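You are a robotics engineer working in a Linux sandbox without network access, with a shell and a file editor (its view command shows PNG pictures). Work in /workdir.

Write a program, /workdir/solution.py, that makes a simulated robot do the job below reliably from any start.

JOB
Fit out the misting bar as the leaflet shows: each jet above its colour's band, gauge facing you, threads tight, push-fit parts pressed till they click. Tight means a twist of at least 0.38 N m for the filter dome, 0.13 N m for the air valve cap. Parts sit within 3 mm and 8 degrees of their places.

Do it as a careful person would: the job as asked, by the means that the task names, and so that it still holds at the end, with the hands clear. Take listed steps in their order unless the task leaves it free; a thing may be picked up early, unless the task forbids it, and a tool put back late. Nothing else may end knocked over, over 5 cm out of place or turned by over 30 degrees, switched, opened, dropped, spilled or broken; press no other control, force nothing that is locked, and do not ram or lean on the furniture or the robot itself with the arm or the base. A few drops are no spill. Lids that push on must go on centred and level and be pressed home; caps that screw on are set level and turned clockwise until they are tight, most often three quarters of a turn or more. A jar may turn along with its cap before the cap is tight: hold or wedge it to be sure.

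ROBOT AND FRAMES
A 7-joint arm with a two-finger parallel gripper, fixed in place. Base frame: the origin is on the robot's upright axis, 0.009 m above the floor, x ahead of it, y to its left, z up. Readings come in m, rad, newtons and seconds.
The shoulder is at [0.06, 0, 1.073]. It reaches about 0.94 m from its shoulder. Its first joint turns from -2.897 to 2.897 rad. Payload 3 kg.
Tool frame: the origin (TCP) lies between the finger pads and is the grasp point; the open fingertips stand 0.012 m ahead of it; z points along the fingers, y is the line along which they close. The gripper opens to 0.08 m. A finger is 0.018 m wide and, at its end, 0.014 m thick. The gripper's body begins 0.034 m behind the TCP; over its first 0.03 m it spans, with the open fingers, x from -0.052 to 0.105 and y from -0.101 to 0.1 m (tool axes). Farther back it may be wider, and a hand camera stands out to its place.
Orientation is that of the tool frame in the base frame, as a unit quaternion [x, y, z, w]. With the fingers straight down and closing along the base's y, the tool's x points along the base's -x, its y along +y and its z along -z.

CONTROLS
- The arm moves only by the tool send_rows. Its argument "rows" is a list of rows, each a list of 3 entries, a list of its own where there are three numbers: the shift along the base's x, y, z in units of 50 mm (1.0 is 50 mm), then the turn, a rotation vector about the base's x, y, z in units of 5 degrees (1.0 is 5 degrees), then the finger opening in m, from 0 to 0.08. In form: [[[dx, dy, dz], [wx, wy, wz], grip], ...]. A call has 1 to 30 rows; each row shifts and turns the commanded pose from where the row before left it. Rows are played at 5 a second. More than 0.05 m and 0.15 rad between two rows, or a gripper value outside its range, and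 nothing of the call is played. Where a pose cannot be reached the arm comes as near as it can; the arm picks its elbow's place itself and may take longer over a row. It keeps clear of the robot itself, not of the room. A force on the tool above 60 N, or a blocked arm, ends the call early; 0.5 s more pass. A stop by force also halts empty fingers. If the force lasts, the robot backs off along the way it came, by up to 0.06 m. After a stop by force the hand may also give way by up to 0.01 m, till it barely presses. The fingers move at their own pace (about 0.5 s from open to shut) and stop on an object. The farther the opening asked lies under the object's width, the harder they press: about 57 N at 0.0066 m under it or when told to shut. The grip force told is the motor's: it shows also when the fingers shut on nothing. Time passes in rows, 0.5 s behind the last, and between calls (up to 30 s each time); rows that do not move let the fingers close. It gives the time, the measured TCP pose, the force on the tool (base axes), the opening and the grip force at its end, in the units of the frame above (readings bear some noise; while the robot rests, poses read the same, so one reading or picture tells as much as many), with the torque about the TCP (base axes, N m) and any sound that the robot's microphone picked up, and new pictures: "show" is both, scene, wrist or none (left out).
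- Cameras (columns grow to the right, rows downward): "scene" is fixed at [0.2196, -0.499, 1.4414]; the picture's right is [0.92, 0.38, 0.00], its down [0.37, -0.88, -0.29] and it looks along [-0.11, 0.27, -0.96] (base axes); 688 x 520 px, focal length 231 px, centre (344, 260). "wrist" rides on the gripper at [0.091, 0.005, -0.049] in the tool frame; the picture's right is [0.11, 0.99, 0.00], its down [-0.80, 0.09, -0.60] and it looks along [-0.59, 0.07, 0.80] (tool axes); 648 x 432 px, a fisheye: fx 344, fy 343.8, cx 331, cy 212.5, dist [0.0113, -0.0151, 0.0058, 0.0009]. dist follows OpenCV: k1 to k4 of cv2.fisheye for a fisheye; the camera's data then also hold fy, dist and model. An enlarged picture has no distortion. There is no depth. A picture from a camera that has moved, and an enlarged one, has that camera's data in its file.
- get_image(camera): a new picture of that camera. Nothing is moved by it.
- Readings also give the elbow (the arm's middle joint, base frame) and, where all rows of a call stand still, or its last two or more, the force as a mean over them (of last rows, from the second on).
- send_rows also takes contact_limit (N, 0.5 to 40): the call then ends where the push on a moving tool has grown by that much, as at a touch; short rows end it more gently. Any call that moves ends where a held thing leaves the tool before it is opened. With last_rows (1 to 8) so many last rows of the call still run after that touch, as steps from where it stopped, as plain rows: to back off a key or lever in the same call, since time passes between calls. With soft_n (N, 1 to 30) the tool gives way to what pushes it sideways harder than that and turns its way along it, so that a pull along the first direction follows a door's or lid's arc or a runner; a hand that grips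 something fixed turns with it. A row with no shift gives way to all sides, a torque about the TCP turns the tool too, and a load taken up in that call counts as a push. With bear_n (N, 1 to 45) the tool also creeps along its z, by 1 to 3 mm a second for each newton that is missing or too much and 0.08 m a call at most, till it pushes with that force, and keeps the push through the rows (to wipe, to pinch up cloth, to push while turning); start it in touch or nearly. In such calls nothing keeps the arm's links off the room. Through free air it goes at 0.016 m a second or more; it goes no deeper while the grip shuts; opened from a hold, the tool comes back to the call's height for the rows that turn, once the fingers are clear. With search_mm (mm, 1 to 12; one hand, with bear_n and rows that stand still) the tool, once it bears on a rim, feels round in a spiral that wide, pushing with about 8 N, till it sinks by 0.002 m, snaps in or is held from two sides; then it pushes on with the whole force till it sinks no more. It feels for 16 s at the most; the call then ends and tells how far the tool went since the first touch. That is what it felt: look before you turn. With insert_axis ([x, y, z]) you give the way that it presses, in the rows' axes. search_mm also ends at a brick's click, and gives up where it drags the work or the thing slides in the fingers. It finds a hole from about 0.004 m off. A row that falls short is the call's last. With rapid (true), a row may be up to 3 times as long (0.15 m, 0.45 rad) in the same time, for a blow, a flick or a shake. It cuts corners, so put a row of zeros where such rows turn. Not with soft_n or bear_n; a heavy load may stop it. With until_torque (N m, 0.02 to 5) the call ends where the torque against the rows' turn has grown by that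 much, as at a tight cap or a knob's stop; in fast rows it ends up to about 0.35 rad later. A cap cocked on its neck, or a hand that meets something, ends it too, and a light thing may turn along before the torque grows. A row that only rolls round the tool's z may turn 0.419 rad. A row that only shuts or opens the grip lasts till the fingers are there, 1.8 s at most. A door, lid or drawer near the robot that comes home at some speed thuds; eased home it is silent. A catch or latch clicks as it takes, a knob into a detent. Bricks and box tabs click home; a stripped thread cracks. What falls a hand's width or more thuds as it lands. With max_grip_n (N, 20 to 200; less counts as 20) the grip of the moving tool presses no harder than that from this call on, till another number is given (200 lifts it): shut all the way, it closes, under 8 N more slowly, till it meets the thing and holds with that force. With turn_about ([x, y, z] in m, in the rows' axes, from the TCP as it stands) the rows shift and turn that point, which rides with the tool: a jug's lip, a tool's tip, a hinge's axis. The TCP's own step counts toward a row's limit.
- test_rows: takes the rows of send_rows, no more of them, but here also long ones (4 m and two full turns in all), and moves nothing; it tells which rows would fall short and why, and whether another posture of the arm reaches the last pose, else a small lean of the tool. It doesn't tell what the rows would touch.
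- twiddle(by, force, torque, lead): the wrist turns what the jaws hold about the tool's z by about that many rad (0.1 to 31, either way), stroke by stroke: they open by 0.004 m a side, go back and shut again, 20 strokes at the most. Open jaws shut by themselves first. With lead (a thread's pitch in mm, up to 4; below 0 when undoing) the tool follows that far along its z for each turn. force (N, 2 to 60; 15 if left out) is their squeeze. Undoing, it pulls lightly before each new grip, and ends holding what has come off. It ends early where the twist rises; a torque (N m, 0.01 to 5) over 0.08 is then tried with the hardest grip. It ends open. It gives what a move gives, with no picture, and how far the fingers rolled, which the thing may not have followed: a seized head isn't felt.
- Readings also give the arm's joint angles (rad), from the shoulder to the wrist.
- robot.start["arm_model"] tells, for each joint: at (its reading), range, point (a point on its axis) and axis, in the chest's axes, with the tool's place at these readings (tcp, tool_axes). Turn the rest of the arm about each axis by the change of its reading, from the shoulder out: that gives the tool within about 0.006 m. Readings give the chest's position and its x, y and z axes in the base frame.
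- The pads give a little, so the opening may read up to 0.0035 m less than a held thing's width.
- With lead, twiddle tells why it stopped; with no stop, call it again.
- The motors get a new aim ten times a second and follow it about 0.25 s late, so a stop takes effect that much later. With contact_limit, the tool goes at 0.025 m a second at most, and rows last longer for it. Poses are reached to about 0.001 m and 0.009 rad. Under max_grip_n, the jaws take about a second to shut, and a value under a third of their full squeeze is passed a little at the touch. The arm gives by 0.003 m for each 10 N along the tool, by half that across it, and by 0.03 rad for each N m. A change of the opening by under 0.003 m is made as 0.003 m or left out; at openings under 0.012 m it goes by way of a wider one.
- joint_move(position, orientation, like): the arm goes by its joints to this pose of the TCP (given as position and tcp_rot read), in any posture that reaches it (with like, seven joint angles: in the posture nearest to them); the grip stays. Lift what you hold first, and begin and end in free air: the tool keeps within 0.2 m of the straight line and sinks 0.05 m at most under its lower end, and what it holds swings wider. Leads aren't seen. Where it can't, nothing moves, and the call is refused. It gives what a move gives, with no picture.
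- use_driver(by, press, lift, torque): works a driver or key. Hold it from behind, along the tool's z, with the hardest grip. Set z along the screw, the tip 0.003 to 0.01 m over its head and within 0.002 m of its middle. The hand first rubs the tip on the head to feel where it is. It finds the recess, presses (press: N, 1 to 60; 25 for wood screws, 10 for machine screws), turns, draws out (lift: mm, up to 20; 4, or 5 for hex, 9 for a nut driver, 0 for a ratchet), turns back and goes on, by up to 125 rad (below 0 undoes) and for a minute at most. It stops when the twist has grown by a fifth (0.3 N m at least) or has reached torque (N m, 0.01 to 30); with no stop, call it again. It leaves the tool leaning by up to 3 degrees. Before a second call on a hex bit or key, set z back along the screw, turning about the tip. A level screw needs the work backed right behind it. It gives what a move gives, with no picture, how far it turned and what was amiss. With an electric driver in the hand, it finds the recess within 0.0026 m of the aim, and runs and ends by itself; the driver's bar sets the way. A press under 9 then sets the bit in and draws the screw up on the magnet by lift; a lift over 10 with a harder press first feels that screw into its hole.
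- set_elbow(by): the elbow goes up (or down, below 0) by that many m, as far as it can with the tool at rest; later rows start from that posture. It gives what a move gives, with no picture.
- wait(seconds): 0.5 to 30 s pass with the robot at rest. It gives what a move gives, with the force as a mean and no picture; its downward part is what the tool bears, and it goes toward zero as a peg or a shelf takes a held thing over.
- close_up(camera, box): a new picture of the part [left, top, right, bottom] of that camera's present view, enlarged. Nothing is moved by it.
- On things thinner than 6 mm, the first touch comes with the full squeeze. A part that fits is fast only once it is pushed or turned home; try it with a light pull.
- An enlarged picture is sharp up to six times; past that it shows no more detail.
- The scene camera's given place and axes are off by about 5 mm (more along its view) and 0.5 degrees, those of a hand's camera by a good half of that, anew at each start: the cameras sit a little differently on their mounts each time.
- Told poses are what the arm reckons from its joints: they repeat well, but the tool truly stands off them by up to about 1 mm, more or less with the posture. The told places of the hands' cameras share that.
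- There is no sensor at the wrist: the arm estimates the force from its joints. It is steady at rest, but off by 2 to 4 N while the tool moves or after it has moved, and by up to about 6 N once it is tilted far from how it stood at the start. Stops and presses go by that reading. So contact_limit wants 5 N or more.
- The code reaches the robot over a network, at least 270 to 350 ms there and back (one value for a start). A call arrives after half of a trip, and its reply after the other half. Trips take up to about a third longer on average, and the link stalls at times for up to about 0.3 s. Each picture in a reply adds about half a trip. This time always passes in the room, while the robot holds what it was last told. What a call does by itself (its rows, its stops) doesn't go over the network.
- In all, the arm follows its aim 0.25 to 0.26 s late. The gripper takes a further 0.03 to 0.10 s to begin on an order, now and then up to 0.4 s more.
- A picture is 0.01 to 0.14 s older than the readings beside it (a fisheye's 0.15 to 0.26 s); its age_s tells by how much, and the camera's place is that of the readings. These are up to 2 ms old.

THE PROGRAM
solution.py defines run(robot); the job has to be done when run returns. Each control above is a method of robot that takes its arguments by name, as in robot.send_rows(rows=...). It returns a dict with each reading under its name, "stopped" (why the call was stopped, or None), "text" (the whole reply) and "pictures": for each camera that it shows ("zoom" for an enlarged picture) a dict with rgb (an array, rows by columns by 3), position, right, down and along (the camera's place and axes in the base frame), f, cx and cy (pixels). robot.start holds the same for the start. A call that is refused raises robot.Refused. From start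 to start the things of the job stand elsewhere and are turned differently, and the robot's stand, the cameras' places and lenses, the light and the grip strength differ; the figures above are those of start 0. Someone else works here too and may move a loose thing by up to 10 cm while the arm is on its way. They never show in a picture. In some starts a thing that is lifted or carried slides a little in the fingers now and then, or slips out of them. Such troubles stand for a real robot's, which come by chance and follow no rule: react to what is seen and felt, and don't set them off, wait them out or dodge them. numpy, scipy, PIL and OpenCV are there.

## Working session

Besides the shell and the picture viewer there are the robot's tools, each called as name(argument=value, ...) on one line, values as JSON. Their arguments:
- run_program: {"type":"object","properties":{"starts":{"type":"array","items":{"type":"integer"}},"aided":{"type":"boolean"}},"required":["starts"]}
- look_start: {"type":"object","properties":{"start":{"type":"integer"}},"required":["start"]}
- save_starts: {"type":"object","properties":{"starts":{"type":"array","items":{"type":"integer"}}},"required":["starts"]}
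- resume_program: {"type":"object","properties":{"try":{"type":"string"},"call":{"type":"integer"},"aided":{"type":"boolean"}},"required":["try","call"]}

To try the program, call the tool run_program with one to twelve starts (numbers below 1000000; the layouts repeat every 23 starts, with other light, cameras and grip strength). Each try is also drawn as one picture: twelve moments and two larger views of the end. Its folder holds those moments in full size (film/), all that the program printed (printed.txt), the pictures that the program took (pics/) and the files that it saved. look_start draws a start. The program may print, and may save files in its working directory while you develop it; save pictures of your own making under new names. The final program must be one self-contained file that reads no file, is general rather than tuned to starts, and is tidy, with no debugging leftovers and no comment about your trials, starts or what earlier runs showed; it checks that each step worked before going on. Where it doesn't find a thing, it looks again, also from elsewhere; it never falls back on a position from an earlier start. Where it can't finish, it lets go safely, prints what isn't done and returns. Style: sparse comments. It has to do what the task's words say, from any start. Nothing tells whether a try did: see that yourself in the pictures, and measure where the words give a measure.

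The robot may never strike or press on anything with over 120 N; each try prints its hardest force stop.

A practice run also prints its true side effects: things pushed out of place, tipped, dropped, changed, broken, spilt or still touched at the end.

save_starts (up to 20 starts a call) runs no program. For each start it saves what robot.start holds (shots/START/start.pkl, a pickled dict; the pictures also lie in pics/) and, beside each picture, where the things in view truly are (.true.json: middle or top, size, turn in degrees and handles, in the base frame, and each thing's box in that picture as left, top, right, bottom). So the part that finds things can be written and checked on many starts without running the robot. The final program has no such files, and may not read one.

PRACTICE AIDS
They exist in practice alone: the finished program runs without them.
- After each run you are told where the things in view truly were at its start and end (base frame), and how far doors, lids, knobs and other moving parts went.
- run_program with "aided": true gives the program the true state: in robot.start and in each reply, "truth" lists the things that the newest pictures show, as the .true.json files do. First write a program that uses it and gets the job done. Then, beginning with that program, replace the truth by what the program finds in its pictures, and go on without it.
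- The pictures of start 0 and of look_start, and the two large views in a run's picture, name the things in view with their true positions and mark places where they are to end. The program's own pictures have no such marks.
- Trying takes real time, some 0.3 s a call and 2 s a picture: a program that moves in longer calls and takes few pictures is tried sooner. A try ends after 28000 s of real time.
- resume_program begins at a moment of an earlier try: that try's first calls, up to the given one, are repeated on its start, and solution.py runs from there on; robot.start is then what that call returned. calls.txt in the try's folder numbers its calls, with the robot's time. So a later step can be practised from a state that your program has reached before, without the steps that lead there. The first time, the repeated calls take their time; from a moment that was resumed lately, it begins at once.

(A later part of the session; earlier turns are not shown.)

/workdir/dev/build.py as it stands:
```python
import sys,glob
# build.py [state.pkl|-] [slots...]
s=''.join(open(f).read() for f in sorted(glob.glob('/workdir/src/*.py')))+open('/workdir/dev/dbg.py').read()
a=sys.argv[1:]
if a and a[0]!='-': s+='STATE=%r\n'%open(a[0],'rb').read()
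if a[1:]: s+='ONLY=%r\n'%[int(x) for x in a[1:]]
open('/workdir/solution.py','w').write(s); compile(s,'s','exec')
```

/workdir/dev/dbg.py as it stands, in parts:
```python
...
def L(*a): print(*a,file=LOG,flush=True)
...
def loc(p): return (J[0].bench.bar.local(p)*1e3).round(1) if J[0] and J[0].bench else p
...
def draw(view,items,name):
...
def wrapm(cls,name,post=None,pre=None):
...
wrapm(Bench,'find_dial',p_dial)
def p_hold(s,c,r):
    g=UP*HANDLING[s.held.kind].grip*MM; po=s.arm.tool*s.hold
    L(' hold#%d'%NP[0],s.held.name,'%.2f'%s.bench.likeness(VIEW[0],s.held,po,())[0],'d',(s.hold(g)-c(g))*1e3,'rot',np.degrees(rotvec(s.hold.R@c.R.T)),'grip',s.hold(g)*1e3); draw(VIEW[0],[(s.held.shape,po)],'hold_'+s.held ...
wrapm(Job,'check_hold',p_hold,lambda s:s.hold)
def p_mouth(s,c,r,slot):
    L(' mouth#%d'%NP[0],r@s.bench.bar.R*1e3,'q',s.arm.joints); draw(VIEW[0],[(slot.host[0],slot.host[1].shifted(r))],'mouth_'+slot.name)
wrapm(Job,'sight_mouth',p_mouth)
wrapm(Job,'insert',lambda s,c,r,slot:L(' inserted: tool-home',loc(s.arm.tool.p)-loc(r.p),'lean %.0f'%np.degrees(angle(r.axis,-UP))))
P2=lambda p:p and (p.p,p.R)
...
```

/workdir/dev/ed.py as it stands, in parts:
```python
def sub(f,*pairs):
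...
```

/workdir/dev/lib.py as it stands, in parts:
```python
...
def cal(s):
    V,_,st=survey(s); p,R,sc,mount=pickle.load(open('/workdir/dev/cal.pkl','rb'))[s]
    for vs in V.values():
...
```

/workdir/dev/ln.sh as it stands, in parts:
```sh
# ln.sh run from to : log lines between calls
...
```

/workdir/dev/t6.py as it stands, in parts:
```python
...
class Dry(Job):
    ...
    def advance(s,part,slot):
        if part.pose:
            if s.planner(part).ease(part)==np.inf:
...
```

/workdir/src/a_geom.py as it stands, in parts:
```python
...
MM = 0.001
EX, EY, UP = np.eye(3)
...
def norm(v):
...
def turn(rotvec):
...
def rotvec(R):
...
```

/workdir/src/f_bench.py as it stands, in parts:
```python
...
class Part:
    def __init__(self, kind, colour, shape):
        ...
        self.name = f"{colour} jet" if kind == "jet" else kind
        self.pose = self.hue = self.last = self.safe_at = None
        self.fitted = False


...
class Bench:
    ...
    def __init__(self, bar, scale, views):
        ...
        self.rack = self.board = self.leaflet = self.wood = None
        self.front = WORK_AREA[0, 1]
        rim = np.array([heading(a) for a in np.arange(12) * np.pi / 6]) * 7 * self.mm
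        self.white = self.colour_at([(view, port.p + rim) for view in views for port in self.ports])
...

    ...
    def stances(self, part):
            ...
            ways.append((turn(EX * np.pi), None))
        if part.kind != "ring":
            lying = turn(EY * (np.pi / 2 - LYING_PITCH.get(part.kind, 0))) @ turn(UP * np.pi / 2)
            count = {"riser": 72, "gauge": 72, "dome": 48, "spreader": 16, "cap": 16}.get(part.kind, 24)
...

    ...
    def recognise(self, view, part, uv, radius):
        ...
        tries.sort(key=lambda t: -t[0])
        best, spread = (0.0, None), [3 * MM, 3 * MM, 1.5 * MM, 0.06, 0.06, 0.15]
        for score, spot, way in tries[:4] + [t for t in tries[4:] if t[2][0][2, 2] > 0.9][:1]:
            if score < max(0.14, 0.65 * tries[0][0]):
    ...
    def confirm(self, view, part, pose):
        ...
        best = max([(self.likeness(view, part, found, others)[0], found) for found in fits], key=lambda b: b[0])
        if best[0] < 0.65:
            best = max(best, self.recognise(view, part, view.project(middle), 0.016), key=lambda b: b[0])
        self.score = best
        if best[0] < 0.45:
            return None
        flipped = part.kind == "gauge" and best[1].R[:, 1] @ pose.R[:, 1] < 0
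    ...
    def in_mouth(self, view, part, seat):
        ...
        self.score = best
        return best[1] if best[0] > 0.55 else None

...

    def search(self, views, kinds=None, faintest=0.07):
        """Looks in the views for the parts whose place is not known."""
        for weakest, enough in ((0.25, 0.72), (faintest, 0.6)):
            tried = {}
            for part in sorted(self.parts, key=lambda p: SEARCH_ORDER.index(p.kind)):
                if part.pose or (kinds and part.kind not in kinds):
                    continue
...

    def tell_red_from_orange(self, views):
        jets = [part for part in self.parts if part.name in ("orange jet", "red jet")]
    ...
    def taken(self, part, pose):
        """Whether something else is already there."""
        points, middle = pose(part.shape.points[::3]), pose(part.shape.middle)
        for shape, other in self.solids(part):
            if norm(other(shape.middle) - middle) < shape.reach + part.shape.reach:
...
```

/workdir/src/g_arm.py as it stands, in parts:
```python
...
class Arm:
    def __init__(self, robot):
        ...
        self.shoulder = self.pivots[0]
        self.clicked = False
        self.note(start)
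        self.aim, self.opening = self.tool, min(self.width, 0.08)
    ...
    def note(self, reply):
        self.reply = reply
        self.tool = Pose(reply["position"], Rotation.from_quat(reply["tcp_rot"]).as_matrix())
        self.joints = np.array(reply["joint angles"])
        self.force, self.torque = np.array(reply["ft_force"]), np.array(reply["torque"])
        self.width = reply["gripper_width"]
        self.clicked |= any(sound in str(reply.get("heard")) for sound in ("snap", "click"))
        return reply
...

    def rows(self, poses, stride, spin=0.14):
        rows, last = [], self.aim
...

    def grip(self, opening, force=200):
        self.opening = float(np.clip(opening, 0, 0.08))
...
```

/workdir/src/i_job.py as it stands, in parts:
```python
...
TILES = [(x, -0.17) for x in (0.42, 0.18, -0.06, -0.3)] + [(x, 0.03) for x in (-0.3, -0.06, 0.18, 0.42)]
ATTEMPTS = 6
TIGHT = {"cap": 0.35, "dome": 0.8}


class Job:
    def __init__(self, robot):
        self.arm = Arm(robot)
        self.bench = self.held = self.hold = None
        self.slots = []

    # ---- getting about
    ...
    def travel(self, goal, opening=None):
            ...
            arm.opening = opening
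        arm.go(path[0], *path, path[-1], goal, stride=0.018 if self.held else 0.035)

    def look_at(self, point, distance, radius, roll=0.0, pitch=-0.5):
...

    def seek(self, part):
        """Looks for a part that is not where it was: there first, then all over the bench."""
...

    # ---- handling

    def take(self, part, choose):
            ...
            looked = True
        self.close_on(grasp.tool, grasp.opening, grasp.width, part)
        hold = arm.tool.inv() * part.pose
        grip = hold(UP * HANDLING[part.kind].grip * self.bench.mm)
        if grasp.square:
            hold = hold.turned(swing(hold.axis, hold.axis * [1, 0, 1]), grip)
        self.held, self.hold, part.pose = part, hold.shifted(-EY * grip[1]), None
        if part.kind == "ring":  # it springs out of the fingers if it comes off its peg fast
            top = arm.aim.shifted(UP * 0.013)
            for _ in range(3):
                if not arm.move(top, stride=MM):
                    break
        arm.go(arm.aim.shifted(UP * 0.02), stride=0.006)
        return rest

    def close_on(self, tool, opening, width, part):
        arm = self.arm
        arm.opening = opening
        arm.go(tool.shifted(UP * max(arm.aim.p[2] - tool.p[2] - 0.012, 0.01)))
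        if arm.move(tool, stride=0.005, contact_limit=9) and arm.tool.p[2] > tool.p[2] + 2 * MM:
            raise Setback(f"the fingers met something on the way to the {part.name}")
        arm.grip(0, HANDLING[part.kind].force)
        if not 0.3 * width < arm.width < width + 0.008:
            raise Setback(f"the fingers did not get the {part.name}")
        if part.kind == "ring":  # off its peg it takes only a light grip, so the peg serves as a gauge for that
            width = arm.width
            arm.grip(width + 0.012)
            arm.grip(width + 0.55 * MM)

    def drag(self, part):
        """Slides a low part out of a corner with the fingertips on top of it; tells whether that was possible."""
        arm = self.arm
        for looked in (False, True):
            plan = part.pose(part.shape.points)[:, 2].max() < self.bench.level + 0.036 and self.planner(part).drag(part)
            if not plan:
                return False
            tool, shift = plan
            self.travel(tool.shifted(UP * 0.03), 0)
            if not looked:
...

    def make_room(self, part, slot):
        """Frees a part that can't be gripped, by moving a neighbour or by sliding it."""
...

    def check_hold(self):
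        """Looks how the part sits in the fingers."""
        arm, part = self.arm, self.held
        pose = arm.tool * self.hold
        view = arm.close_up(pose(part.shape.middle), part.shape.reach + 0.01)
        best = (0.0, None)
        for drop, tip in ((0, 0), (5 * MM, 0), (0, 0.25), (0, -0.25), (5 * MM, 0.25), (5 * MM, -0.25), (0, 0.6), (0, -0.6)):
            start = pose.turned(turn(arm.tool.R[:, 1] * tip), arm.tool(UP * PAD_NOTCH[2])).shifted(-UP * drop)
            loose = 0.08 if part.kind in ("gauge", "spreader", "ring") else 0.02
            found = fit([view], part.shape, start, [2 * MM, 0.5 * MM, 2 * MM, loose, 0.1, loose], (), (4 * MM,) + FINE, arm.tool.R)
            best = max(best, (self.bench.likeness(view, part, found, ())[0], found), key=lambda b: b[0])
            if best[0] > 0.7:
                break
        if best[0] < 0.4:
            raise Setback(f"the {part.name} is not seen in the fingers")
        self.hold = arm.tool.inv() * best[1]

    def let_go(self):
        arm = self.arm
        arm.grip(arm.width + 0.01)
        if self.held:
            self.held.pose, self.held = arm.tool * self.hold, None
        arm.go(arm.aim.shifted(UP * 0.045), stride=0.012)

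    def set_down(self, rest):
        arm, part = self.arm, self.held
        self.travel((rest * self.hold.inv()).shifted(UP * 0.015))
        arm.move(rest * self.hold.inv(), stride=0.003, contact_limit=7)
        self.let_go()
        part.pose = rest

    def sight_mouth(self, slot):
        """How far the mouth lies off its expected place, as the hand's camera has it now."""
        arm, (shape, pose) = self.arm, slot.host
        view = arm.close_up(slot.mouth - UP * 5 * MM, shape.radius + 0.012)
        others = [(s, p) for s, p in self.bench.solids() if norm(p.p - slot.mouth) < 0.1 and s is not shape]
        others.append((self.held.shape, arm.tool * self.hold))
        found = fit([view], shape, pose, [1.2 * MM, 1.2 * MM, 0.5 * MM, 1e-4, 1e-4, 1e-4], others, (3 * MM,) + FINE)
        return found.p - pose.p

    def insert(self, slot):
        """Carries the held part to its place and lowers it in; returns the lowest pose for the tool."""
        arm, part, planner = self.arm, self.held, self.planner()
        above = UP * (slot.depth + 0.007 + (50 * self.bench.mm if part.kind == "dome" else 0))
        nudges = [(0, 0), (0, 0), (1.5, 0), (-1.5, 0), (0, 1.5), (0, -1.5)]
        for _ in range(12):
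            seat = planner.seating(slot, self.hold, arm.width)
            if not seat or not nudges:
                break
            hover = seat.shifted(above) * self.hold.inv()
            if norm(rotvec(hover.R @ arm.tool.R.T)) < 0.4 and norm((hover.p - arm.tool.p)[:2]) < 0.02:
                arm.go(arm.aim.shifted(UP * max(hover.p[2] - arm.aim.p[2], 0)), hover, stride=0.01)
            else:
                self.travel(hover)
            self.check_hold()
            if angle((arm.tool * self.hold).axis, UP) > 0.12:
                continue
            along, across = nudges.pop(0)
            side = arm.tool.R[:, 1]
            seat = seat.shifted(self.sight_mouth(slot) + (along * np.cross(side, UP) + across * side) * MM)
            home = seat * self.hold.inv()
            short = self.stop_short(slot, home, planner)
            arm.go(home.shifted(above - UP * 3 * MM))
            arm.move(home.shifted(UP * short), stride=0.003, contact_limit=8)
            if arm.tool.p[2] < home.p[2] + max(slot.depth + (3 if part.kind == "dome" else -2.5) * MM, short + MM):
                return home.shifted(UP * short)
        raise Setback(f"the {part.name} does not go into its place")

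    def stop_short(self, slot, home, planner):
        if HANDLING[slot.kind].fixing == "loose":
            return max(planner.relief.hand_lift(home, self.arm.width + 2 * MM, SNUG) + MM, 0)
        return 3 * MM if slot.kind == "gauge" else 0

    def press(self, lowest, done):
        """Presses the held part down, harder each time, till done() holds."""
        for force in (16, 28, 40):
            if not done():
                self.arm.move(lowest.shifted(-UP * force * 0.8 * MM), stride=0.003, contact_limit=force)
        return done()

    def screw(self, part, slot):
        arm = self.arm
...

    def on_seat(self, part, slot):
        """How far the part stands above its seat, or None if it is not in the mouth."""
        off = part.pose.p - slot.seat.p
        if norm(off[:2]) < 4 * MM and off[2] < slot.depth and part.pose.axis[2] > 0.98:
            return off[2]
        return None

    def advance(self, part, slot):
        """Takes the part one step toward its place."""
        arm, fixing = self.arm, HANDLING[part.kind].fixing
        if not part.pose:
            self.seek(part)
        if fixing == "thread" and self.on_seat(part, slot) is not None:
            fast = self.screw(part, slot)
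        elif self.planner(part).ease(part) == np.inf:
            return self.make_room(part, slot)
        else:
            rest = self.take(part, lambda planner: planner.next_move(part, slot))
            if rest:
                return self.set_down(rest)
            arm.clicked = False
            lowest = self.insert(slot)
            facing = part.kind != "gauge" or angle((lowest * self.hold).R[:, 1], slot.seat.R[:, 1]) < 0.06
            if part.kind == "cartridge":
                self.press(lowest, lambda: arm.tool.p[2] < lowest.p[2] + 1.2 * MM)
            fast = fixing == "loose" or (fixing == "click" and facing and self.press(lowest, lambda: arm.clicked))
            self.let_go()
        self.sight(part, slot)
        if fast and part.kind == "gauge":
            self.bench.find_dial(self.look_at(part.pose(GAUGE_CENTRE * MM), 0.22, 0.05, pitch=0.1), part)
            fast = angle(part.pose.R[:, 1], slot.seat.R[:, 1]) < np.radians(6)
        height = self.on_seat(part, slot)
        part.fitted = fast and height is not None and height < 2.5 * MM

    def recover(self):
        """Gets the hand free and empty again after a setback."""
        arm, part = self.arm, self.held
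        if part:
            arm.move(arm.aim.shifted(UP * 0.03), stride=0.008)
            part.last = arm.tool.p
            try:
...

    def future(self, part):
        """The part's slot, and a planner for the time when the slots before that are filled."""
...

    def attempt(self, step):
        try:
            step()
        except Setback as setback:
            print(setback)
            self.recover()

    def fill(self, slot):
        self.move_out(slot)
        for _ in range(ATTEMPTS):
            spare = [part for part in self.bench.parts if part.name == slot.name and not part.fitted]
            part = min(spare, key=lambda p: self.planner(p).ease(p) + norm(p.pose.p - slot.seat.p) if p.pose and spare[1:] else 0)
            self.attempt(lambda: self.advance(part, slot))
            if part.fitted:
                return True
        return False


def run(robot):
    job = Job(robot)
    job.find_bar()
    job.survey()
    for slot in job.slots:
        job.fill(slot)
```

```bash
cd /workdir/dev && cat > /tmp/e.py <<'E'
import sys; sys.path.insert(0,'/workdir/dev')
from ed import sub
sub('f_bench.py',
("""        self.pose = self.hue = self.last = self.safe_at = None
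        self.fitted = False
""","""        self.pose = self.hue = self.last = self.safe_at = None
        self.fitted, self.setbacks = False, 0
"""),
("""        self.front = WORK_AREA[0, 1]
""","""        self.front, self.refuted = WORK_AREA[0, 1], []
"""),
("""        if part.kind != "ring":
            lying""","""        if part.kind == "ring":  # it may hang askew on its peg or on the bar
            askew = [turn(heading(k * np.pi / 6) * tilt) for k in range(12) for tilt in (0.2, 0.42, 0.65)]
            ways += [(R, foot and foot * self.mm) for R in upright + askew for foot in (None, 29, 46, 66)]
        else:
            lying"""),
("""        best, spread = (0.0, None), [3 * MM, 3 * MM, 1.5 * MM, 0.06, 0.06, 0.15]
""","""        best, spread = (0.0, None), np.array([3 * MM, 3 * MM, 1.5 * MM, 0.06, 0.06, 0.15]) * (1 + 2 * (part.kind == "ring"))
"""),
("        if best[0] < 0.65:\n","        if best[0] < 0.8:\n"),
("        if best[0] < 0.45:\n","        if best[0] < 0.52:\n"),
("return best[1] if best[0] > 0.55 else None","return best[1] if best[0] > (0.8 if part.kind == \"ring\" else 0.6) else None"),
("""        \"\"\"Whether something else is already there.\"\"\"
        points, middle = pose(part.shape.points[::3]), pose(part.shape.middle)
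""","""        \"\"\"Whether something else is already there, or close looks have shown that the part isn't.\"\"\"
        points, middle = pose(part.shape.points[::3]), pose(part.shape.middle)
        if sum(kind == part.kind and norm(place - middle) < 8 * MM for kind, place in self.refuted) > 1:
            return True
"""),
("""    def tell_red_from_orange""","""    def review(self, views):
        \"\"\"Forgets the places of loose parts that are no longer there, and looks for all that are missing.\"\"\"
        for part in self.parts:
            if part.pose and not part.fitted and self.borne_out(views, part, part.pose) < 0.35:
                part.last, part.pose = part.pose.p, None
        self.search(views)

    def tell_red_from_orange"""),
("    def search(self, views, kinds=None, faintest=0.07):","    def search(self, views):"),
("(faintest, 0.6)","(0.07, 0.6)"),
("if part.pose or (kinds and part.kind not in kinds):","if part.pose:"),
)
sub('g_arm.py',
("""        self.clicked = False
        self.note(start)""","""        self.clicked, self.stuck, self.slipped_at = False, False, None
        self.note(start)"""),
("""        self.reply = reply
""",""),
("""        self.force, self.torque = np.array(reply["ft_force"]), np.array(reply["torque"])
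        self.width = reply["gripper_width"]
""","""        self.force = np.array(reply["ft_force"])
        self.width, self.squeeze = reply["gripper_width"], reply["grip_force"]
"""),
(("    def rows(self","    def grip(self"),'''    def waypoints(self, poses, stride):
        points = [self.aim]
        for pose in poses:
            last = points[-1]
            shift, swivel = pose.p - last.p, rotvec(pose.R @ last.R.T)
            count = int(max(norm(shift) / stride, norm(swivel) / 0.14) * 0.999) + 1
            points += [Pose(last.p + u * shift, turn(u * swivel) @ last.R) for u in np.arange(1, count + 1) / count]
        return points[1:]

    def move(self, *poses, stride=0.035, settle=1, **options):
        """Goes through the poses; returns why it was stopped on the way, or None."""
        ahead = self.waypoints(poses + poses[-1:] * settle, stride)
        while ahead:
            leg = ahead[:30]
            rows = [[((b.p - a.p) / 0.05).tolist(), (np.degrees(rotvec(b.R @ a.R.T)) / 5).tolist(), self.opening]
                    for a, b in zip([self.aim] + leg, leg)]
            stopped = self.note(self.robot.send_rows(rows=rows, **options))["stopped"]
            self.aim, done = self.tool if stopped else leg[-1], len(leg)
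            if stopped:
                if "left the tool" not in stopped:
                    return stopped
                self.slipped_at = self.tool.p  # the next look at the fingers tells whether it is really gone
                done = 1 + np.argmin([norm(pose.p - self.tool.p) + 0.1 * norm(pose.R - self.tool.R) for pose in leg])
            ahead = ahead[done:]
        return None

    def go(self, *poses, stride=0.035):
        """Moves through free air."""
        far = norm(poses[-1].p - self.tool.p) > 8 * MM
        stopped = self.move(*poses, stride=stride, settle=2)
        miss, twist = self.tool.p - self.aim.p, rotvec(self.tool.R @ self.aim.R.T)
        if far:
            share = 1.0 if norm(miss) > MM else 0.4
            self.aim = Pose(self.aim.p + share * miss, turn(twist * (1.0 if norm(twist) > 0.012 else 0.4)) @ self.aim.R)
        if stopped or norm(miss) > 0.015 or norm(twist) > 0.1:
            self.aim, self.stuck = self.tool, True
            raise Setback(f"the arm did not get through ({stopped or 'out of reach'})")

    def unwind(self):
        """Brings the joints back to their usual posture for the tool's present pose."""
        joints, self.stuck = self.solve(self.tool), False
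        if joints is not None and np.abs(joints - self.joints).max() > 0.8:
            self.note(self.robot.joint_move(position=self.tool.p.tolist(), like=joints.tolist(),
                                            orientation=Rotation.from_matrix(self.tool.R).as_quat().tolist()))
            self.aim = self.tool

'''),
)
E
python /tmp/e.py; cat ed.py; sed -n '/def unwind/,/def twiddle/p' ../src/g_arm.py; grep -h "left the" ../runs/02*/log.txt | cut -c1-200 | sed 's/.*g[0-9.]* //' | sort | uniq -c | sort -rn | head -5
```

```text
def sub(f,*pairs):
    f='/workdir/'+(f if '/' in f else 'src/'+f); s=open(f).read()
    for a,b in pairs:
        if isinstance(a,tuple):
            i=s.index(a[0]); j=s.index(a[1],i) if a[1] else len(s); s=s[:i]+b+s[j:]
        else:
            assert a in s,a; s=s.replace(a,b)
    open(f,'w').write(s)
    def unwind(self):
        """Brings the joints back to their usual posture for the tool's present pose."""
        joints, self.stuck = self.solve(self.tool), False
        if joints is not None and np.abs(joints - self.joints).max() > 0.8:
            self.note(self.robot.joint_move(position=self.tool.p.tolist(), like=joints.tolist(),
                                            orientation=Rotation.from_matrix(self.tool.R).as_quat().tolist()))
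            self.aim = self.tool

    def grip(self, opening, force=200):
        self.opening = float(np.clip(opening, 0, 0.08))
        self.move(self.aim, max_grip_n=force)
        return self.width

    def twiddle(self, **how):
     10 left the tool  
      2 left the tool; the commanded pose is now the measured one)
      1 left the tool thud 
```

```bash
cd /workdir && cat dev/ins.py | head -30; python dev/ins.py 023 | cut -c1-170 | head -40
```

```text
import re,glob,sys,collections
R=collections.defaultdict(list)
for f in sorted(glob.glob(f'/workdir/runs/{sys.argv[1]}*/log.txt')):
    n=0; kind=None; cur=None
    for l in open(f):
        if l.startswith('=='): kind=re.search(r'slot \d+ (?:\w+ (?=jet))?(\w+)',l)[1]; n=0; cur=None
        if 'mouth#' in l: n+=1
        if 'inserted' in l:
            z=float(re.search(r'\[(.*)\]',l)[1].split()[2]); cur=[f'{n}x' if n>1 else '',f'{z:.0f}','']; R[kind].append(cur)
        m=re.search(r"contact_limit': (16|28|40)",l)
        if m and cur: cur[2]={'16':'a','28':'b','40':'c'}[m[1]]+('' if 'snap' in l else '!')
for k,v in R.items(): print(k,' '.join(''.join(c) for c in v))
float -1 -0 -0 -1 -0 -0 1 -1
ring -0 -0 0 0 0 -0
cartridge 0 7c! 0 6x0 2x0 0 0 0 2x1
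cap 5 6 4 5 6 5 2x6 7
dome 6 5 10 6 6 5 7 6 6
gauge 2x7c 0 -0 -0 0 0 -0 -0a -0 2x-1b -0 2x-0a 2x-0 -0a 2x0 -0a -0 -0b
riser 1a 1b 1a 1b 2a 1a 1a 1b 2x1a 1a 1a 1b 2b 1a 2x1b 1b 2a 1c 1a 1b 2x1b 1a 1b 1a 1a 1a 1a 1a 1a 2x1a 1a 1a
jet 1a 1a 1a 4x1a 1b 1a 2x1a 2x1a 2x1a 2x1a 1a 2a 1a 4x1a 1a 2a 1a 1c! 1c! 1c! 2x1c 2c 1b 1b 2c 1c 2x2b 2a 1a 1a 1a 1a 1a 1a
spreader 2x1a 1a 1a 3x2c! 0a 1a 1a 1a 1b 0b 2x-0b 1a 0a 0a 2x1a 1a 1b 1a 1a 1a 1a 0a 1a 1a 0a 0a 0a 0a -0c! 0c! 0c! -0c! -0c! 0c!
```

```bash
cd /workdir && grep -n "slot 2 " runs/023_*/log.txt | cut -c1-100; echo; f=023_start21; grep -n "^==" runs/$f/log.txt | grep "jet" | head -3
```

```text
runs/023_start0/log.txt:138:== #160 slot 2 cartridge [356.8 -55.3   0.8] tilt 0.1 az -59
runs/023_start12/log.txt:86:== #104 slot 2 cartridge [-318.7 -102.2    0.7] tilt 0.4 az -162
runs/023_start12/log.txt:105:== #121 slot 2 cartridge [-129.6   -0.7   65.5] tilt 1.1 az 106
runs/023_start12/log.txt:118:== #132 slot 2 cartridge None
runs/023_start13/log.txt:236:== #296 slot 2 cartridge [   7.4 -139.9    0.2] tilt 0.1 az -29
runs/023_start2/log.txt:74:== #84 slot 2 cartridge [-394.  -167.9    0.1] tilt 0.2 az -157
runs/023_start21/log.txt:219:== #258 slot 2 cartridge [  13.2 -221.7   -0.3] tilt 0.1 az -108
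runs/023_start22/log.txt:221:== #260 slot 2 cartridge [-248.8  -46.3    0.1] tilt 0.1 az -136
runs/023_start7/log.txt:215:== #321 slot 2 cartridge [-240.7  -67.3   -0.2] tilt 0.2 az 126
runs/023_start8/log.txt:164:== #163 slot 2 cartridge [-383.3 -119.3    0.4] tilt 0.3 az -162

429:== #434 slot 10 blue jet [376.1 -36.6   7.4] tilt 91.5 az -35
448:== #450 slot 11 orange jet [314.5 -76.7   6.5] tilt 88.6 az -149
459:== #460 slot 11 orange jet [ 397.7 -122.5    8. ] tilt 90.0 az 122
```

```bash
cd /workdir && sh dev/ln.sh 023_start12 112 150 | cut -c1-120; echo; sh dev/ln.sh 023_start21 460 478 | tail -12| cut -c1-120
```

```text
 hold#112 cartridge 0.86 d [ 0.22 -0.08 -0.42] rot [ 0.23 -0.65 0 ] grip [ 0.56 -0.08 0.59]
 mouth#113 [-0.7 0.12 0.57] q [ 0.96 0.82 0.39 1.46 -0.36 0.93 0.1 ]
 #114 [-130.8 -0.2 124.2] F [-1 2 1] w28.1 g25.1 
 #115 {c8} [-130.5 0.2 117.5] F [-1 -0 2] w28.1 g25.5 TOUCH 
 inserted: tool-home [-0.1 -0.4 6.9] lean 1
 #116 {c16} [-130.9 0.9 117.2] F [-1 1 1] w28.1 g25.2 TOUCH 
 #117 {c28} [-131.4 2.1 112.9] F [-1 5 1] w28.1 g25.6 TOUCH 
 #118 {c40} [-132.4 4.4 110.2] F [ 1 -0 1] w28.4 g26.0 TOUCH 
 #119 {g200} [-133.2 4.7 110.2] F [1 0 1] w38.2 g0.0 
 #120 [-132.8 4.9 155.4] F [ 0 1 -2] w38.2 g0.0 
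 seat#121 cartridge 0.64 [-129.6 -0.7 65.5] tilt 1.1 az 106 moved [-0.3 -0.7 8 ]
== #121 slot 2 cartridge [-129.6 -0.7 65.5] tilt 1.1 az 106
 #122 [-130.3 0 167.9] F [-0 2 0] w45.4 g0.2 
 sight#123 cartridge 0.88 [-129.7 -0.6 60.5] tilt 4.6 az 118 moved [-0.1 0.1 -5 ]
 #124 [-131.4 2.9 155.5] F [-1 1 0] w45.4 g0.1 
 #125 {c9} [-131.2 3.4 113.3] F [-1 0 2] w45.4 g0.0 
 #126 {g30} [-131.5 3.2 113.5] F [-1 2 3] w28.1 g25.5 
 #127 [-130.2 0.5 114.5] F [ -2 6 -28] w28.1 g25.6 
SB advance arm did not get through (out of reach)
 #128 [-131.9 3.7 163.6] F [ 2 1 -2] w28.1 g25.0 
 hold#129 cartridge 0.86 d [-1.09 -0.11 2.06] rot [ 0.21 -4.27 0.01] grip [-1.1 -0.11 3.23]
 #130 [-316 -179.1 88.7] F [ 0 1 -0] w28.1 g25.1 
 #131 {g200} [-316 -179.1 88.8] F [0 1 0] w38.2 g0.0 
 #132 [-315.8 -178.6 134.6] F [-1 1 2] w38.2 g0.0 
== #132 slot 2 cartridge None
 #133 [-125.5 5.2 249.9] F [0 1 1] w79.9 g0.0 
 #135 [ 463.3 -102.1 330 ] F [0 3 0] w79.9 g0.0 
 #137 [188.6 -90 330.5] F [ 1 1 -1] w79.9 g0.0 
 #139 [-89 -94.8 328.6] F [ 1 0 -1] w79.9 g0.1 
 #141 [-302.9 -155.7 338.4] F [1 3 1] w79.9 g0.0 
 #143 [-241.7 -36.9 327.1] F [ 0 -2 -1] w79.9 g0.1 
 #145 [-44.1 12.4 337.9] F [-2 1 2] w79.9 g0.1 
 #147 [189 42.2 339.1] F [-1 0 0] w79.9 g0.0 
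 #149 [421.2 6.5 338.6] F [-1 2 1] w79.9 g0.0 

 hold#469 orange jet 0.98 d [-0.18 0.1 -0.04] rot [-0.02 -0.02 0.02] grip [-5.04 0.1 7.43]
 mouth#470 [0.15 0.05 0.23] q [ 0.81 0.73 0.15 1.92 0.5 -0.44 -0.43]
 #471 [ 62.2 -8.7 139.4] F [ 1 -3 3] w14.6 g53.4 
 #472 {c8} [ 61.9 -8.6 127.9] F [ 1 -2 4] w14.6 g53.5 
 inserted: tool-home [0.1 0.3 1.4] lean 50
 #473 {c16} [ 61.7 -8.5 127.8] F [ 3 -2 6] w14.6 g53.9 TOUCH 
 #474 {c28} [ 61.5 -7.7 126.2] F [ 4 -5 4] w14.6 g53.7 TOUCH 
 #475 {c40} [ 61.8 -7.3 125.3] F [ 2 -7 6] w14.8 g53.7 TOUCH 
 #476 {g200} [ 61.8 -7.8 125.3] F [ 2 -2 2] w24.7 g0.0 
 #477 [ 61.4 -6.3 169.1] F [ 4 -1 1] w24.7 g0.1 
 seat#478 orange jet 0.98 [ 61.9 -0 110.3] tilt 0.2 az 171 moved [0.3 0 1.4]
== #478 slot 11 orange jet [ 61.9 -0 110.3] tilt 0.2 az 171
```

```bash
cd /workdir/dev && cat > /tmp/e.py <<'E'
import sys; sys.path.insert(0,'/workdir/dev')
from ed import sub
sub('g_arm.py',
(("            self.aim, done = self.tool if stopped","        return None\n\n    def go"),
'''            self.aim = self.tool if stopped else leg[-1]
            if not stopped:
                ahead = ahead[30:]
            elif "left the tool" in stopped:  # the next look at the fingers tells whether it is really gone
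                self.slipped_at = self.tool.p
                reached = np.argmin([norm(pose.p - self.tool.p) + 0.1 * norm(pose.R - self.tool.R) for pose in leg])
                ahead = self.waypoints(ahead[reached + 1:], stride)
            else:
                return stopped
'''))
sub('i_job.py',
("ATTEMPTS = 6\n","ATTEMPTS = 12\n"),
("""        self.bench = self.held = self.hold = None
        self.slots = []
""","""        self.troubles = (Setback, robot.Refused)
        self.bench = self.held = self.hold = self.span = self.taken_from = None
        self.slots = []
"""),
("""        arm.go(path[0], *path, path[-1], goal, stride=0.018 if self.held else 0.035)
""","""        stride = 0.035 if not self.held else 0.008 if self.held.kind == "ring" else 0.018
        arm.go(path[0], *path, path[-1], goal, stride=stride)

    def withdraw(self):
        \"\"\"Takes the hand up and back, clear of everything.\"\"\"
        bearing = self.arm.bearing(self.bench.bar.p)
        place = self.arm.shoulder * [1, 1, 0] + heading(bearing) * 0.48 + UP * (self.bench.level + 0.33)
        self.travel(Pose(place, hand_down(bearing)))
"""),
(("    def seek(self","    # ---- handling"),'''    def seek(self, part, slot):
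        """Looks for a part that is not where it was: there first, then all over the bench."""
        bench = self.bench
        if part.last is not None and norm((part.last - slot.mouth)[:2]) < 0.04:
            for view in self.look_at(slot.seat(part.shape.middle), 0.22, part.shape.reach + 0.016, pitch=0):
                part.pose = bench.in_mouth(view, part, slot.seat)
        for roll in np.random.uniform(-0.3, 0.3) + np.array([0, -0.9, 0.9]):
            if part.last is not None and not part.pose:
                bench.search(self.look_at(np.array([*part.last[:2], bench.level]), 0.33, 0.15, roll))
            if not part.pose:
                bench.review(self.tour(roll))
        if not part.pose:
            part.setbacks += 3
            raise Setback(f"the {part.name} is not to be found")

    def sight(self, part, slot=None):
        """A close look at a part that should be about where it was left, or in that slot."""
        bench, pose = self.bench, part.pose
        seat = slot and Pose(slot.seat.p, swing(pose.axis, UP) @ pose.R)
        part.last = (seat or pose)(part.shape.middle)
        view = self.arm.close_up(part.last, part.shape.reach + 0.016)
        part.pose = (seat and bench.in_mouth(view, part, seat)) or bench.confirm(view, part, pose)
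        if not part.pose:
            bench.refuted.append((part.kind, part.last))
            raise Setback(f"the {part.name} is not where it was expected")
        if part.kind == "gauge":
            bench.find_dial([view], part)

'''),
(("        self.close_on(grasp.tool, grasp.opening","    def drag(self"),'''        self.close_on(grasp.tool, grasp.opening, grasp.width, part)
        hold = grasp.tool.inv() * part.pose
        if grasp.square:
            grip = hold(UP * HANDLING[part.kind].grip * self.bench.mm)
            hold = hold.turned(swing(hold.axis, hold.axis * [1, 0, 1]), grip).shifted(-EY * grip[1])
        self.held, self.hold, self.span, self.taken_from = part, hold, arm.width, part.pose
        part.pose = arm.slipped_at = None
        arm.go(arm.aim.shifted(UP * 0.02), stride=0.003 if part.kind == "ring" else 0.006)
        if part.kind == "ring" or arm.slipped_at is not None:
            self.check_hold()
        return rest

    def close_on(self, tool, opening, width, part):
        arm = self.arm
        self.descend(tool, opening)
        if part.kind == "ring" and width > part.shape.radius:
            return self.pinch_lightly(2 * part.shape.radius)
        if not 0.3 * width < arm.grip(0, HANDLING[part.kind].force) < width + 0.008:
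            raise Setback(f"the fingers did not get the {part.name}")

    def descend(self, tool, opening):
        arm = self.arm
        arm.opening = opening
        arm.go(tool.shifted(UP * max(arm.aim.p[2] - tool.p[2] - 0.012, 0.01)))
        if arm.move(tool, stride=0.005, contact_limit=9) and arm.tool.p[2] > tool.p[2] + 2 * MM:
            raise Setback("the fingers met something on their way down")

    def pinch_lightly(self, width):
        """Shuts a little further each time till the pads just touch: a ring squeezed any harder springs out."""
        for under in np.arange(-0.2, 2, 0.15) * MM:
            self.arm.grip(width + 5 * MM)
            self.arm.grip(width - under)
            if self.arm.squeeze > 0.55:
                return
        raise Setback("the fingers did not get the ring")

'''),
(("    def check_hold(self","    def sight_mouth"),'''    def check_hold(self):
        """Looks how the part sits in the fingers."""
        arm, part = self.arm, self.held
        pose = arm.tool * self.hold
        best = (0.0, None)
        if arm.width > self.span / 4:
            view = arm.close_up(pose(part.shape.middle), part.shape.reach + 0.01)
            loose = 0.08 if part.kind in ("gauge", "spreader", "ring") else 0.02
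            for tip, drop in product((0, 0.25, -0.25, 0.6, -0.6), (0, 5 * MM, -5 * MM, 10 * MM)):
                start = pose.turned(turn(arm.tool.R[:, 1] * tip), arm.tool(UP * PAD_NOTCH[2])).shifted(-UP * drop)
                found = fit([view], part.shape, start, [2 * MM, 0.5 * MM, 2 * MM, loose, 0.1, loose], (), (4 * MM,) + FINE, arm.tool.R)
                best = max(best, (self.bench.likeness(view, part, found, ())[0], found), key=lambda b: b[0])
                if best[0] > 0.8:
                    break
        if best[0] > 0.5:
            self.hold = arm.tool.inv() * best[1]
        elif arm.width > self.span / 4 and arm.squeeze > 5:
            raise Setback(f"the {part.name} sits askew in the fingers")
        else:
            part.last, self.held = arm.tool.p if arm.slipped_at is None else arm.slipped_at, None
            raise Setback(f"the {part.name} has slipped out of the fingers")

    def let_go(self):
        arm = self.arm
        arm.grip(arm.width + 0.01)
        if self.held:
            self.held.pose, self.held = arm.tool * self.hold, None
        arm.go(arm.aim.shifted(UP * 0.045), stride=0.012)

    def set_down(self, rest, look=True):
        arm, part = self.arm, self.held
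        tool = rest * self.hold.inv()
        self.travel(tool.shifted(UP * 0.02))
        if look:
            self.check_hold()
        arm.move(tool, stride=0.003, contact_limit=7)
        self.let_go()
        part.pose = rest

'''),
(("    def insert(self","    def screw(self"),'''    def insert(self, slot):
        """Carries the held part to its place and lowers it in."""
        arm, planner, tries = self.arm, self.planner(), 0
        above = UP * (slot.depth + 0.007 + (50 * self.bench.mm if slot.kind == "dome" else 0))
        for _ in range(8):
            seat = planner.seating(slot, self.hold, arm.width)
            if not seat or tries == 3:
                break
            hover = seat.shifted(above) * self.hold.inv()
            if norm(rotvec(hover.R @ arm.tool.R.T)) < 0.4 and norm((hover.p - arm.tool.p)[:2]) < 0.02:
                arm.go(arm.aim.shifted(UP * max(hover.p[2] - arm.aim.p[2], 0)), hover, stride=0.01)
            else:
                self.travel(hover)
            self.check_hold()
            if angle((arm.tool * self.hold).axis, UP) > 0.12:
                continue
            tries += 1
            home = seat.shifted(self.sight_mouth(slot)) * self.hold.inv()
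            short = self.stop_short(slot, home, planner)
            rests_at = {"thread": slot.depth - 1.2 * MM * (1 + (slot.kind == "cap")), "click": max(3 * MM, short + MM),
                        "loose": short + 1.5 * MM}[HANDLING[slot.kind].fixing]
            arm.go(home.shifted(above - UP * 3 * MM))
            self.lower(home.shifted(UP * short), home.p[2] + rests_at)
            if arm.tool.p[2] < home.p[2] + rests_at + MM:
                return
        raise Setback(f"the {slot.name} does not go into its place")

    def stop_short(self, slot, home, planner):
        if HANDLING[slot.kind].fixing == "loose":
            return max(planner.relief.hand_lift(home, self.arm.width + 2 * MM, SNUG) + 0.5 * MM, 0)
        return 3 * MM if slot.kind == "gauge" else 0

    def lower(self, lowest, height):
        """Lowers the held part; if the tool stops above that height, rubs the part round on the rim till it sinks."""
        arm = self.arm
        arm.move(lowest, stride=0.003, contact_limit=8)
        caught = arm.tool.p[2]
        if caught < height:
            return
        pressed = Pose([*lowest.p[:2], caught - 3.5 * MM], lowest.R)
        for k in range(18):
            arm.move(pressed.shifted(heading(k * np.pi / 3) * (1.1 + 0.1 * k) * MM))
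            if arm.tool.p[2] < caught - 2 * MM:
                lowest = lowest.shifted((arm.tool.p - lowest.p) * [1, 1, 0])
                break
        arm.move(Pose([*lowest.p[:2], arm.tool.p[2]], lowest.R))
        arm.move(lowest, stride=0.003, contact_limit=10)

    def press_home(self):
        """Presses the held part down, harder step by step, till it clicks."""
        arm = self.arm
        way = -UP - 0.18 * heading(arm.bearing(arm.tool.p))  # a loaded arm gives outward as well as upward
        lowest = arm.tool.p[2] - 6 * MM
        for _ in range(20):
            if arm.clicked or norm(arm.force) > HARDEST_PRESS or arm.tool.p[2] < lowest:
                break
            if arm.move(arm.aim.shifted(way * (5 if norm(arm.force) < 38 else 2) * MM), stride=0.0025):
                break
        arm.move(arm.tool, stride=0.005)
        return arm.clicked

    def settle_ring(self, ring, slot):
        """Centres a ring that hangs on the rim of the neck between the fingers, and slides it down with their tips."""
        arm, width = self.arm, 2 * ring.shape.radius
        bearing = arm.bearing(slot.mouth)
        along = wrap(2 * (azimuth(ring.pose.p - slot.seat.p + 0.01 * ring.pose.axis) + np.pi / 2 - bearing)) / 2
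        for roll in (along, wrap(2 * along + np.pi) / 2):
            tool = Pose(slot.seat.p + UP * 13 * MM, hand_down(bearing + roll))
            self.travel(tool.shifted(UP * 0.04), 0.08)
            self.descend(tool, 0.08)
            for spare in (8, 4.5, 1):
                arm.grip(width + spare * MM)
            self.let_go()
        arm.grip(46 * self.bench.mm)
        arm.move(tool.shifted(UP * ring.shape.height), stride=0.004, contact_limit=6)
        self.let_go()

'''),
(("    def on_seat(self","    def future(self"),'''    def on_seat(self, part, slot):
        """How far the part stands above its seat; endless if it is not in the mouth."""
        off = part.pose.p - slot.seat.p
        return off[2] if norm(off[:2]) < 3 * MM and off[2] < slot.depth and part.pose.axis[2] > 0.99 else np.inf

    def advance(self, part, slot):
        """Takes the part one step toward its place."""
        arm, fixing = self.arm, HANDLING[part.kind].fixing
        if not part.pose:
            self.seek(part, slot)
        fast = fixing == "loose"
        if fixing == "thread" and self.on_seat(part, slot) < np.inf:
            fast = self.screw(part, slot)
        elif fixing == "loose" and self.on_seat(part, slot) < SEATED:
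            part.fitted = True
            return
        elif part.kind == "ring" and norm(part.pose.p - slot.mouth) < 0.011 and part.setbacks % 3 < 2:
            part.setbacks += 1
            self.settle_ring(part, slot)
        elif self.planner(part).ease(part) == np.inf:
            return self.make_room(part)
        else:
            rest = self.take(part, lambda planner: planner.next_move(part, slot))
            if rest:
                return self.set_down(rest)
            arm.clicked = False
            self.insert(slot)
            facing = part.kind != "gauge" or angle((arm.tool * self.hold).R[:, 1], slot.seat.R[:, 1]) < 0.06
            if fixing == "click" and facing:
                fast = self.press_home()
            self.let_go()
        self.sight(part, slot)
        if fast and part.kind == "gauge":
            self.bench.find_dial(self.look_at(part.pose(GAUGE_CENTRE * MM), 0.22, 0.05, pitch=0.1), part)
            fast = angle(part.pose.R[:, 1], slot.seat.R[:, 1]) < np.radians(6)
        part.fitted = fast and self.on_seat(part, slot) < SEATED

    def recover(self):
        """Gets the hand free and empty again after a setback."""
        arm, part = self.arm, self.held
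        if not part:
            arm.grip(arm.width + 0.01 * (arm.squeeze > 0.5))
        if arm.tool.p[2] < self.bench.level + 0.22:
            arm.move(arm.aim.shifted(UP * 0.035), stride=0.008)
        if arm.stuck:
            self.withdraw()
            arm.unwind()
        if part:
            planner = self.planner()
            rests = islice(planner.rests(part, arm.tool * self.hold, arm.tool, arm.width), 60)
            self.set_down(next((rest for rest in rests if planner.reaches(rest * self.hold.inv())), self.taken_from), look=False)

'''),
("    def make_room(self, part, slot):","    def make_room(self, part):"),
(("    def attempt(self",None),'''    def attempt(self, step):
        """Tells whether the step went through; if it didn't, the hand is got free and empty."""
        for count, action in enumerate([step] + [self.recover] * 3):
            try:
                action()
                return count == 0
            except self.troubles as trouble:
                print(trouble)
        return False

    def fill(self, slot):
        def effort(part):
            return part.setbacks + (min(self.planner(part).ease(part), 4) + norm(part.pose.p - slot.seat.p) if part.pose else 5)

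        self.move_out(slot)
        spare = [part for part in self.bench.parts if part.name == slot.name and not part.fitted]
        part = spare[0]
        for _ in range(2 * ATTEMPTS):
            place = part.pose.p if part.pose else part.last
            if spare[1:] and (place is None or norm((place - slot.mouth)[:2]) > 0.02 or part.setbacks > 3):
                part = min(spare, key=effort)
            if part.setbacks > ATTEMPTS or self.held:
                break
            if not self.attempt(lambda: self.advance(part, slot)):
                part.setbacks += 1
                if part.setbacks % 3 == 0 and not self.held:
                    self.attempt(lambda: self.bench.review(self.tour()))
            if part.fitted:
                return True
        return False

    def do(self):
        """Fills the slots in their order; returns the names of those that are left."""
        for tries_left in (2, 1, 0):
            try:
                self.find_bar()
                self.survey()
                break
            except self.troubles as trouble:
                print(trouble)
                if not tries_left:
                    return ["every part"]
        left = list(self.slots)
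        while left and self.fill(left[0]):
            left.pop(0)
        if self.held:
            self.attempt(self.recover)
        self.attempt(self.withdraw)
        return [slot.name for slot in left]


def run(robot):
    left = Job(robot).do()
    print("Not fitted: " + ", ".join(left) if left else "The misting bar is fitted out.")
'''),
('TIGHT = {"cap": 0.35, "dome": 0.8}\n','TIGHT = {"cap": 0.35, "dome": 0.8}\nHARDEST_PRESS = 53\nSEATED = 2.5 * MM\n'),
)
sub('dev/dbg.py',
("wrapm(Job,'insert',lambda s,c,r,slot:L(' inserted: tool-home',loc(s.arm.tool.p)-loc(r.p),'lean %.0f'%np.degrees(angle(r.axis,-UP))))",
 "wrapm(Job,'lower',lambda s,c,r,low,h:L(' lowered#%d: calls %d tool-lowest'%(NP[0],NP[0]-c),loc(s.arm.tool.p)-loc(low.p),'allowed %.1f'%((h-low.p[2])*1e3),'lean %.0f'%np.degrees(angle(low.axis,-UP))),lambda s,*a:NP[0])"),
(("def p_hold","def p_mouth"),'''def p_hold(s,c,r):
    part,c,n=c
    if n==NP[0]: return
    g=UP*HANDLING[part.kind].grip*MM; po=s.arm.tool*s.hold
    L(' hold#%d'%NP[0],part.name,'%.2f'%s.bench.likeness(VIEW[0],part,po,())[0],'d',(s.hold(g)-c(g))*1e3,'rot',np.degrees(rotvec(s.hold.R@c.R.T)),'grip',s.hold(g)*1e3); draw(VIEW[0],[(part.shape,po)],'hold_'+part.name)
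wrapm(Job,'check_hold',p_hold,lambda s:(s.held,s.hold,NP[0]))
'''))
E
python /tmp/e.py; cd ..; python dev/build.py - 0 1 2 && echo ok
```

```text
ok
```

```bash
cd /workdir/dev && cat > /tmp/e.py <<'E'
import sys; sys.path.insert(0,'/workdir/dev')
from ed import sub
sub('i_job.py',
("np.random.uniform(-0.3, 0.3) + np.array([0, -0.9, 0.9])","0.04 * part.setbacks + np.array([0, -0.9, 0.9])"),
(("        arm, width = self.arm, 2 * ring.shape.radius","            self.travel(tool.shifted(UP * 0.04), 0.08)"),
'''        arm, planner, width = self.arm, self.planner(ring), 2 * ring.shape.radius
        tools = [Pose(slot.seat.p + UP * 13 * MM, hand_down(arm.bearing(slot.mouth) + k * np.pi / 12)) for k in range(-6, 7)]
        tools = [tool for tool in tools if planner.relief.hand_lift(tool, 0.08, ROOMY) < 0 and planner.reaches(tool)]
        if not tools:
            raise Setback("there is no room to centre the ring")
        off = ring.pose.p - slot.seat.p + 0.01 * ring.pose.axis
        for side in (off, np.cross(off, UP)):
            tool = max(tools, key=lambda tool: abs(tool.R[:, 1] @ side))
'''),
("""            fast = self.screw(part, slot)
""","""            fast = self.screw(part, slot)
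            if not fast:
                part.setbacks += 3
                return self.move_away(part)
"""),
("""            arm.move(arm.aim.shifted(UP * 0.035), stride=0.008)
""","""            arm.move(arm.aim.shifted(UP * 0.032), stride=0.005)
            if abs(arm.force[2]) > 15:
                arm.move(arm.tool, stride=0.005)
                return self.let_go()
"""))
E
python /tmp/e.py; cd ..; python dev/build.py - 0 1 2
```

```text
(no output)
```

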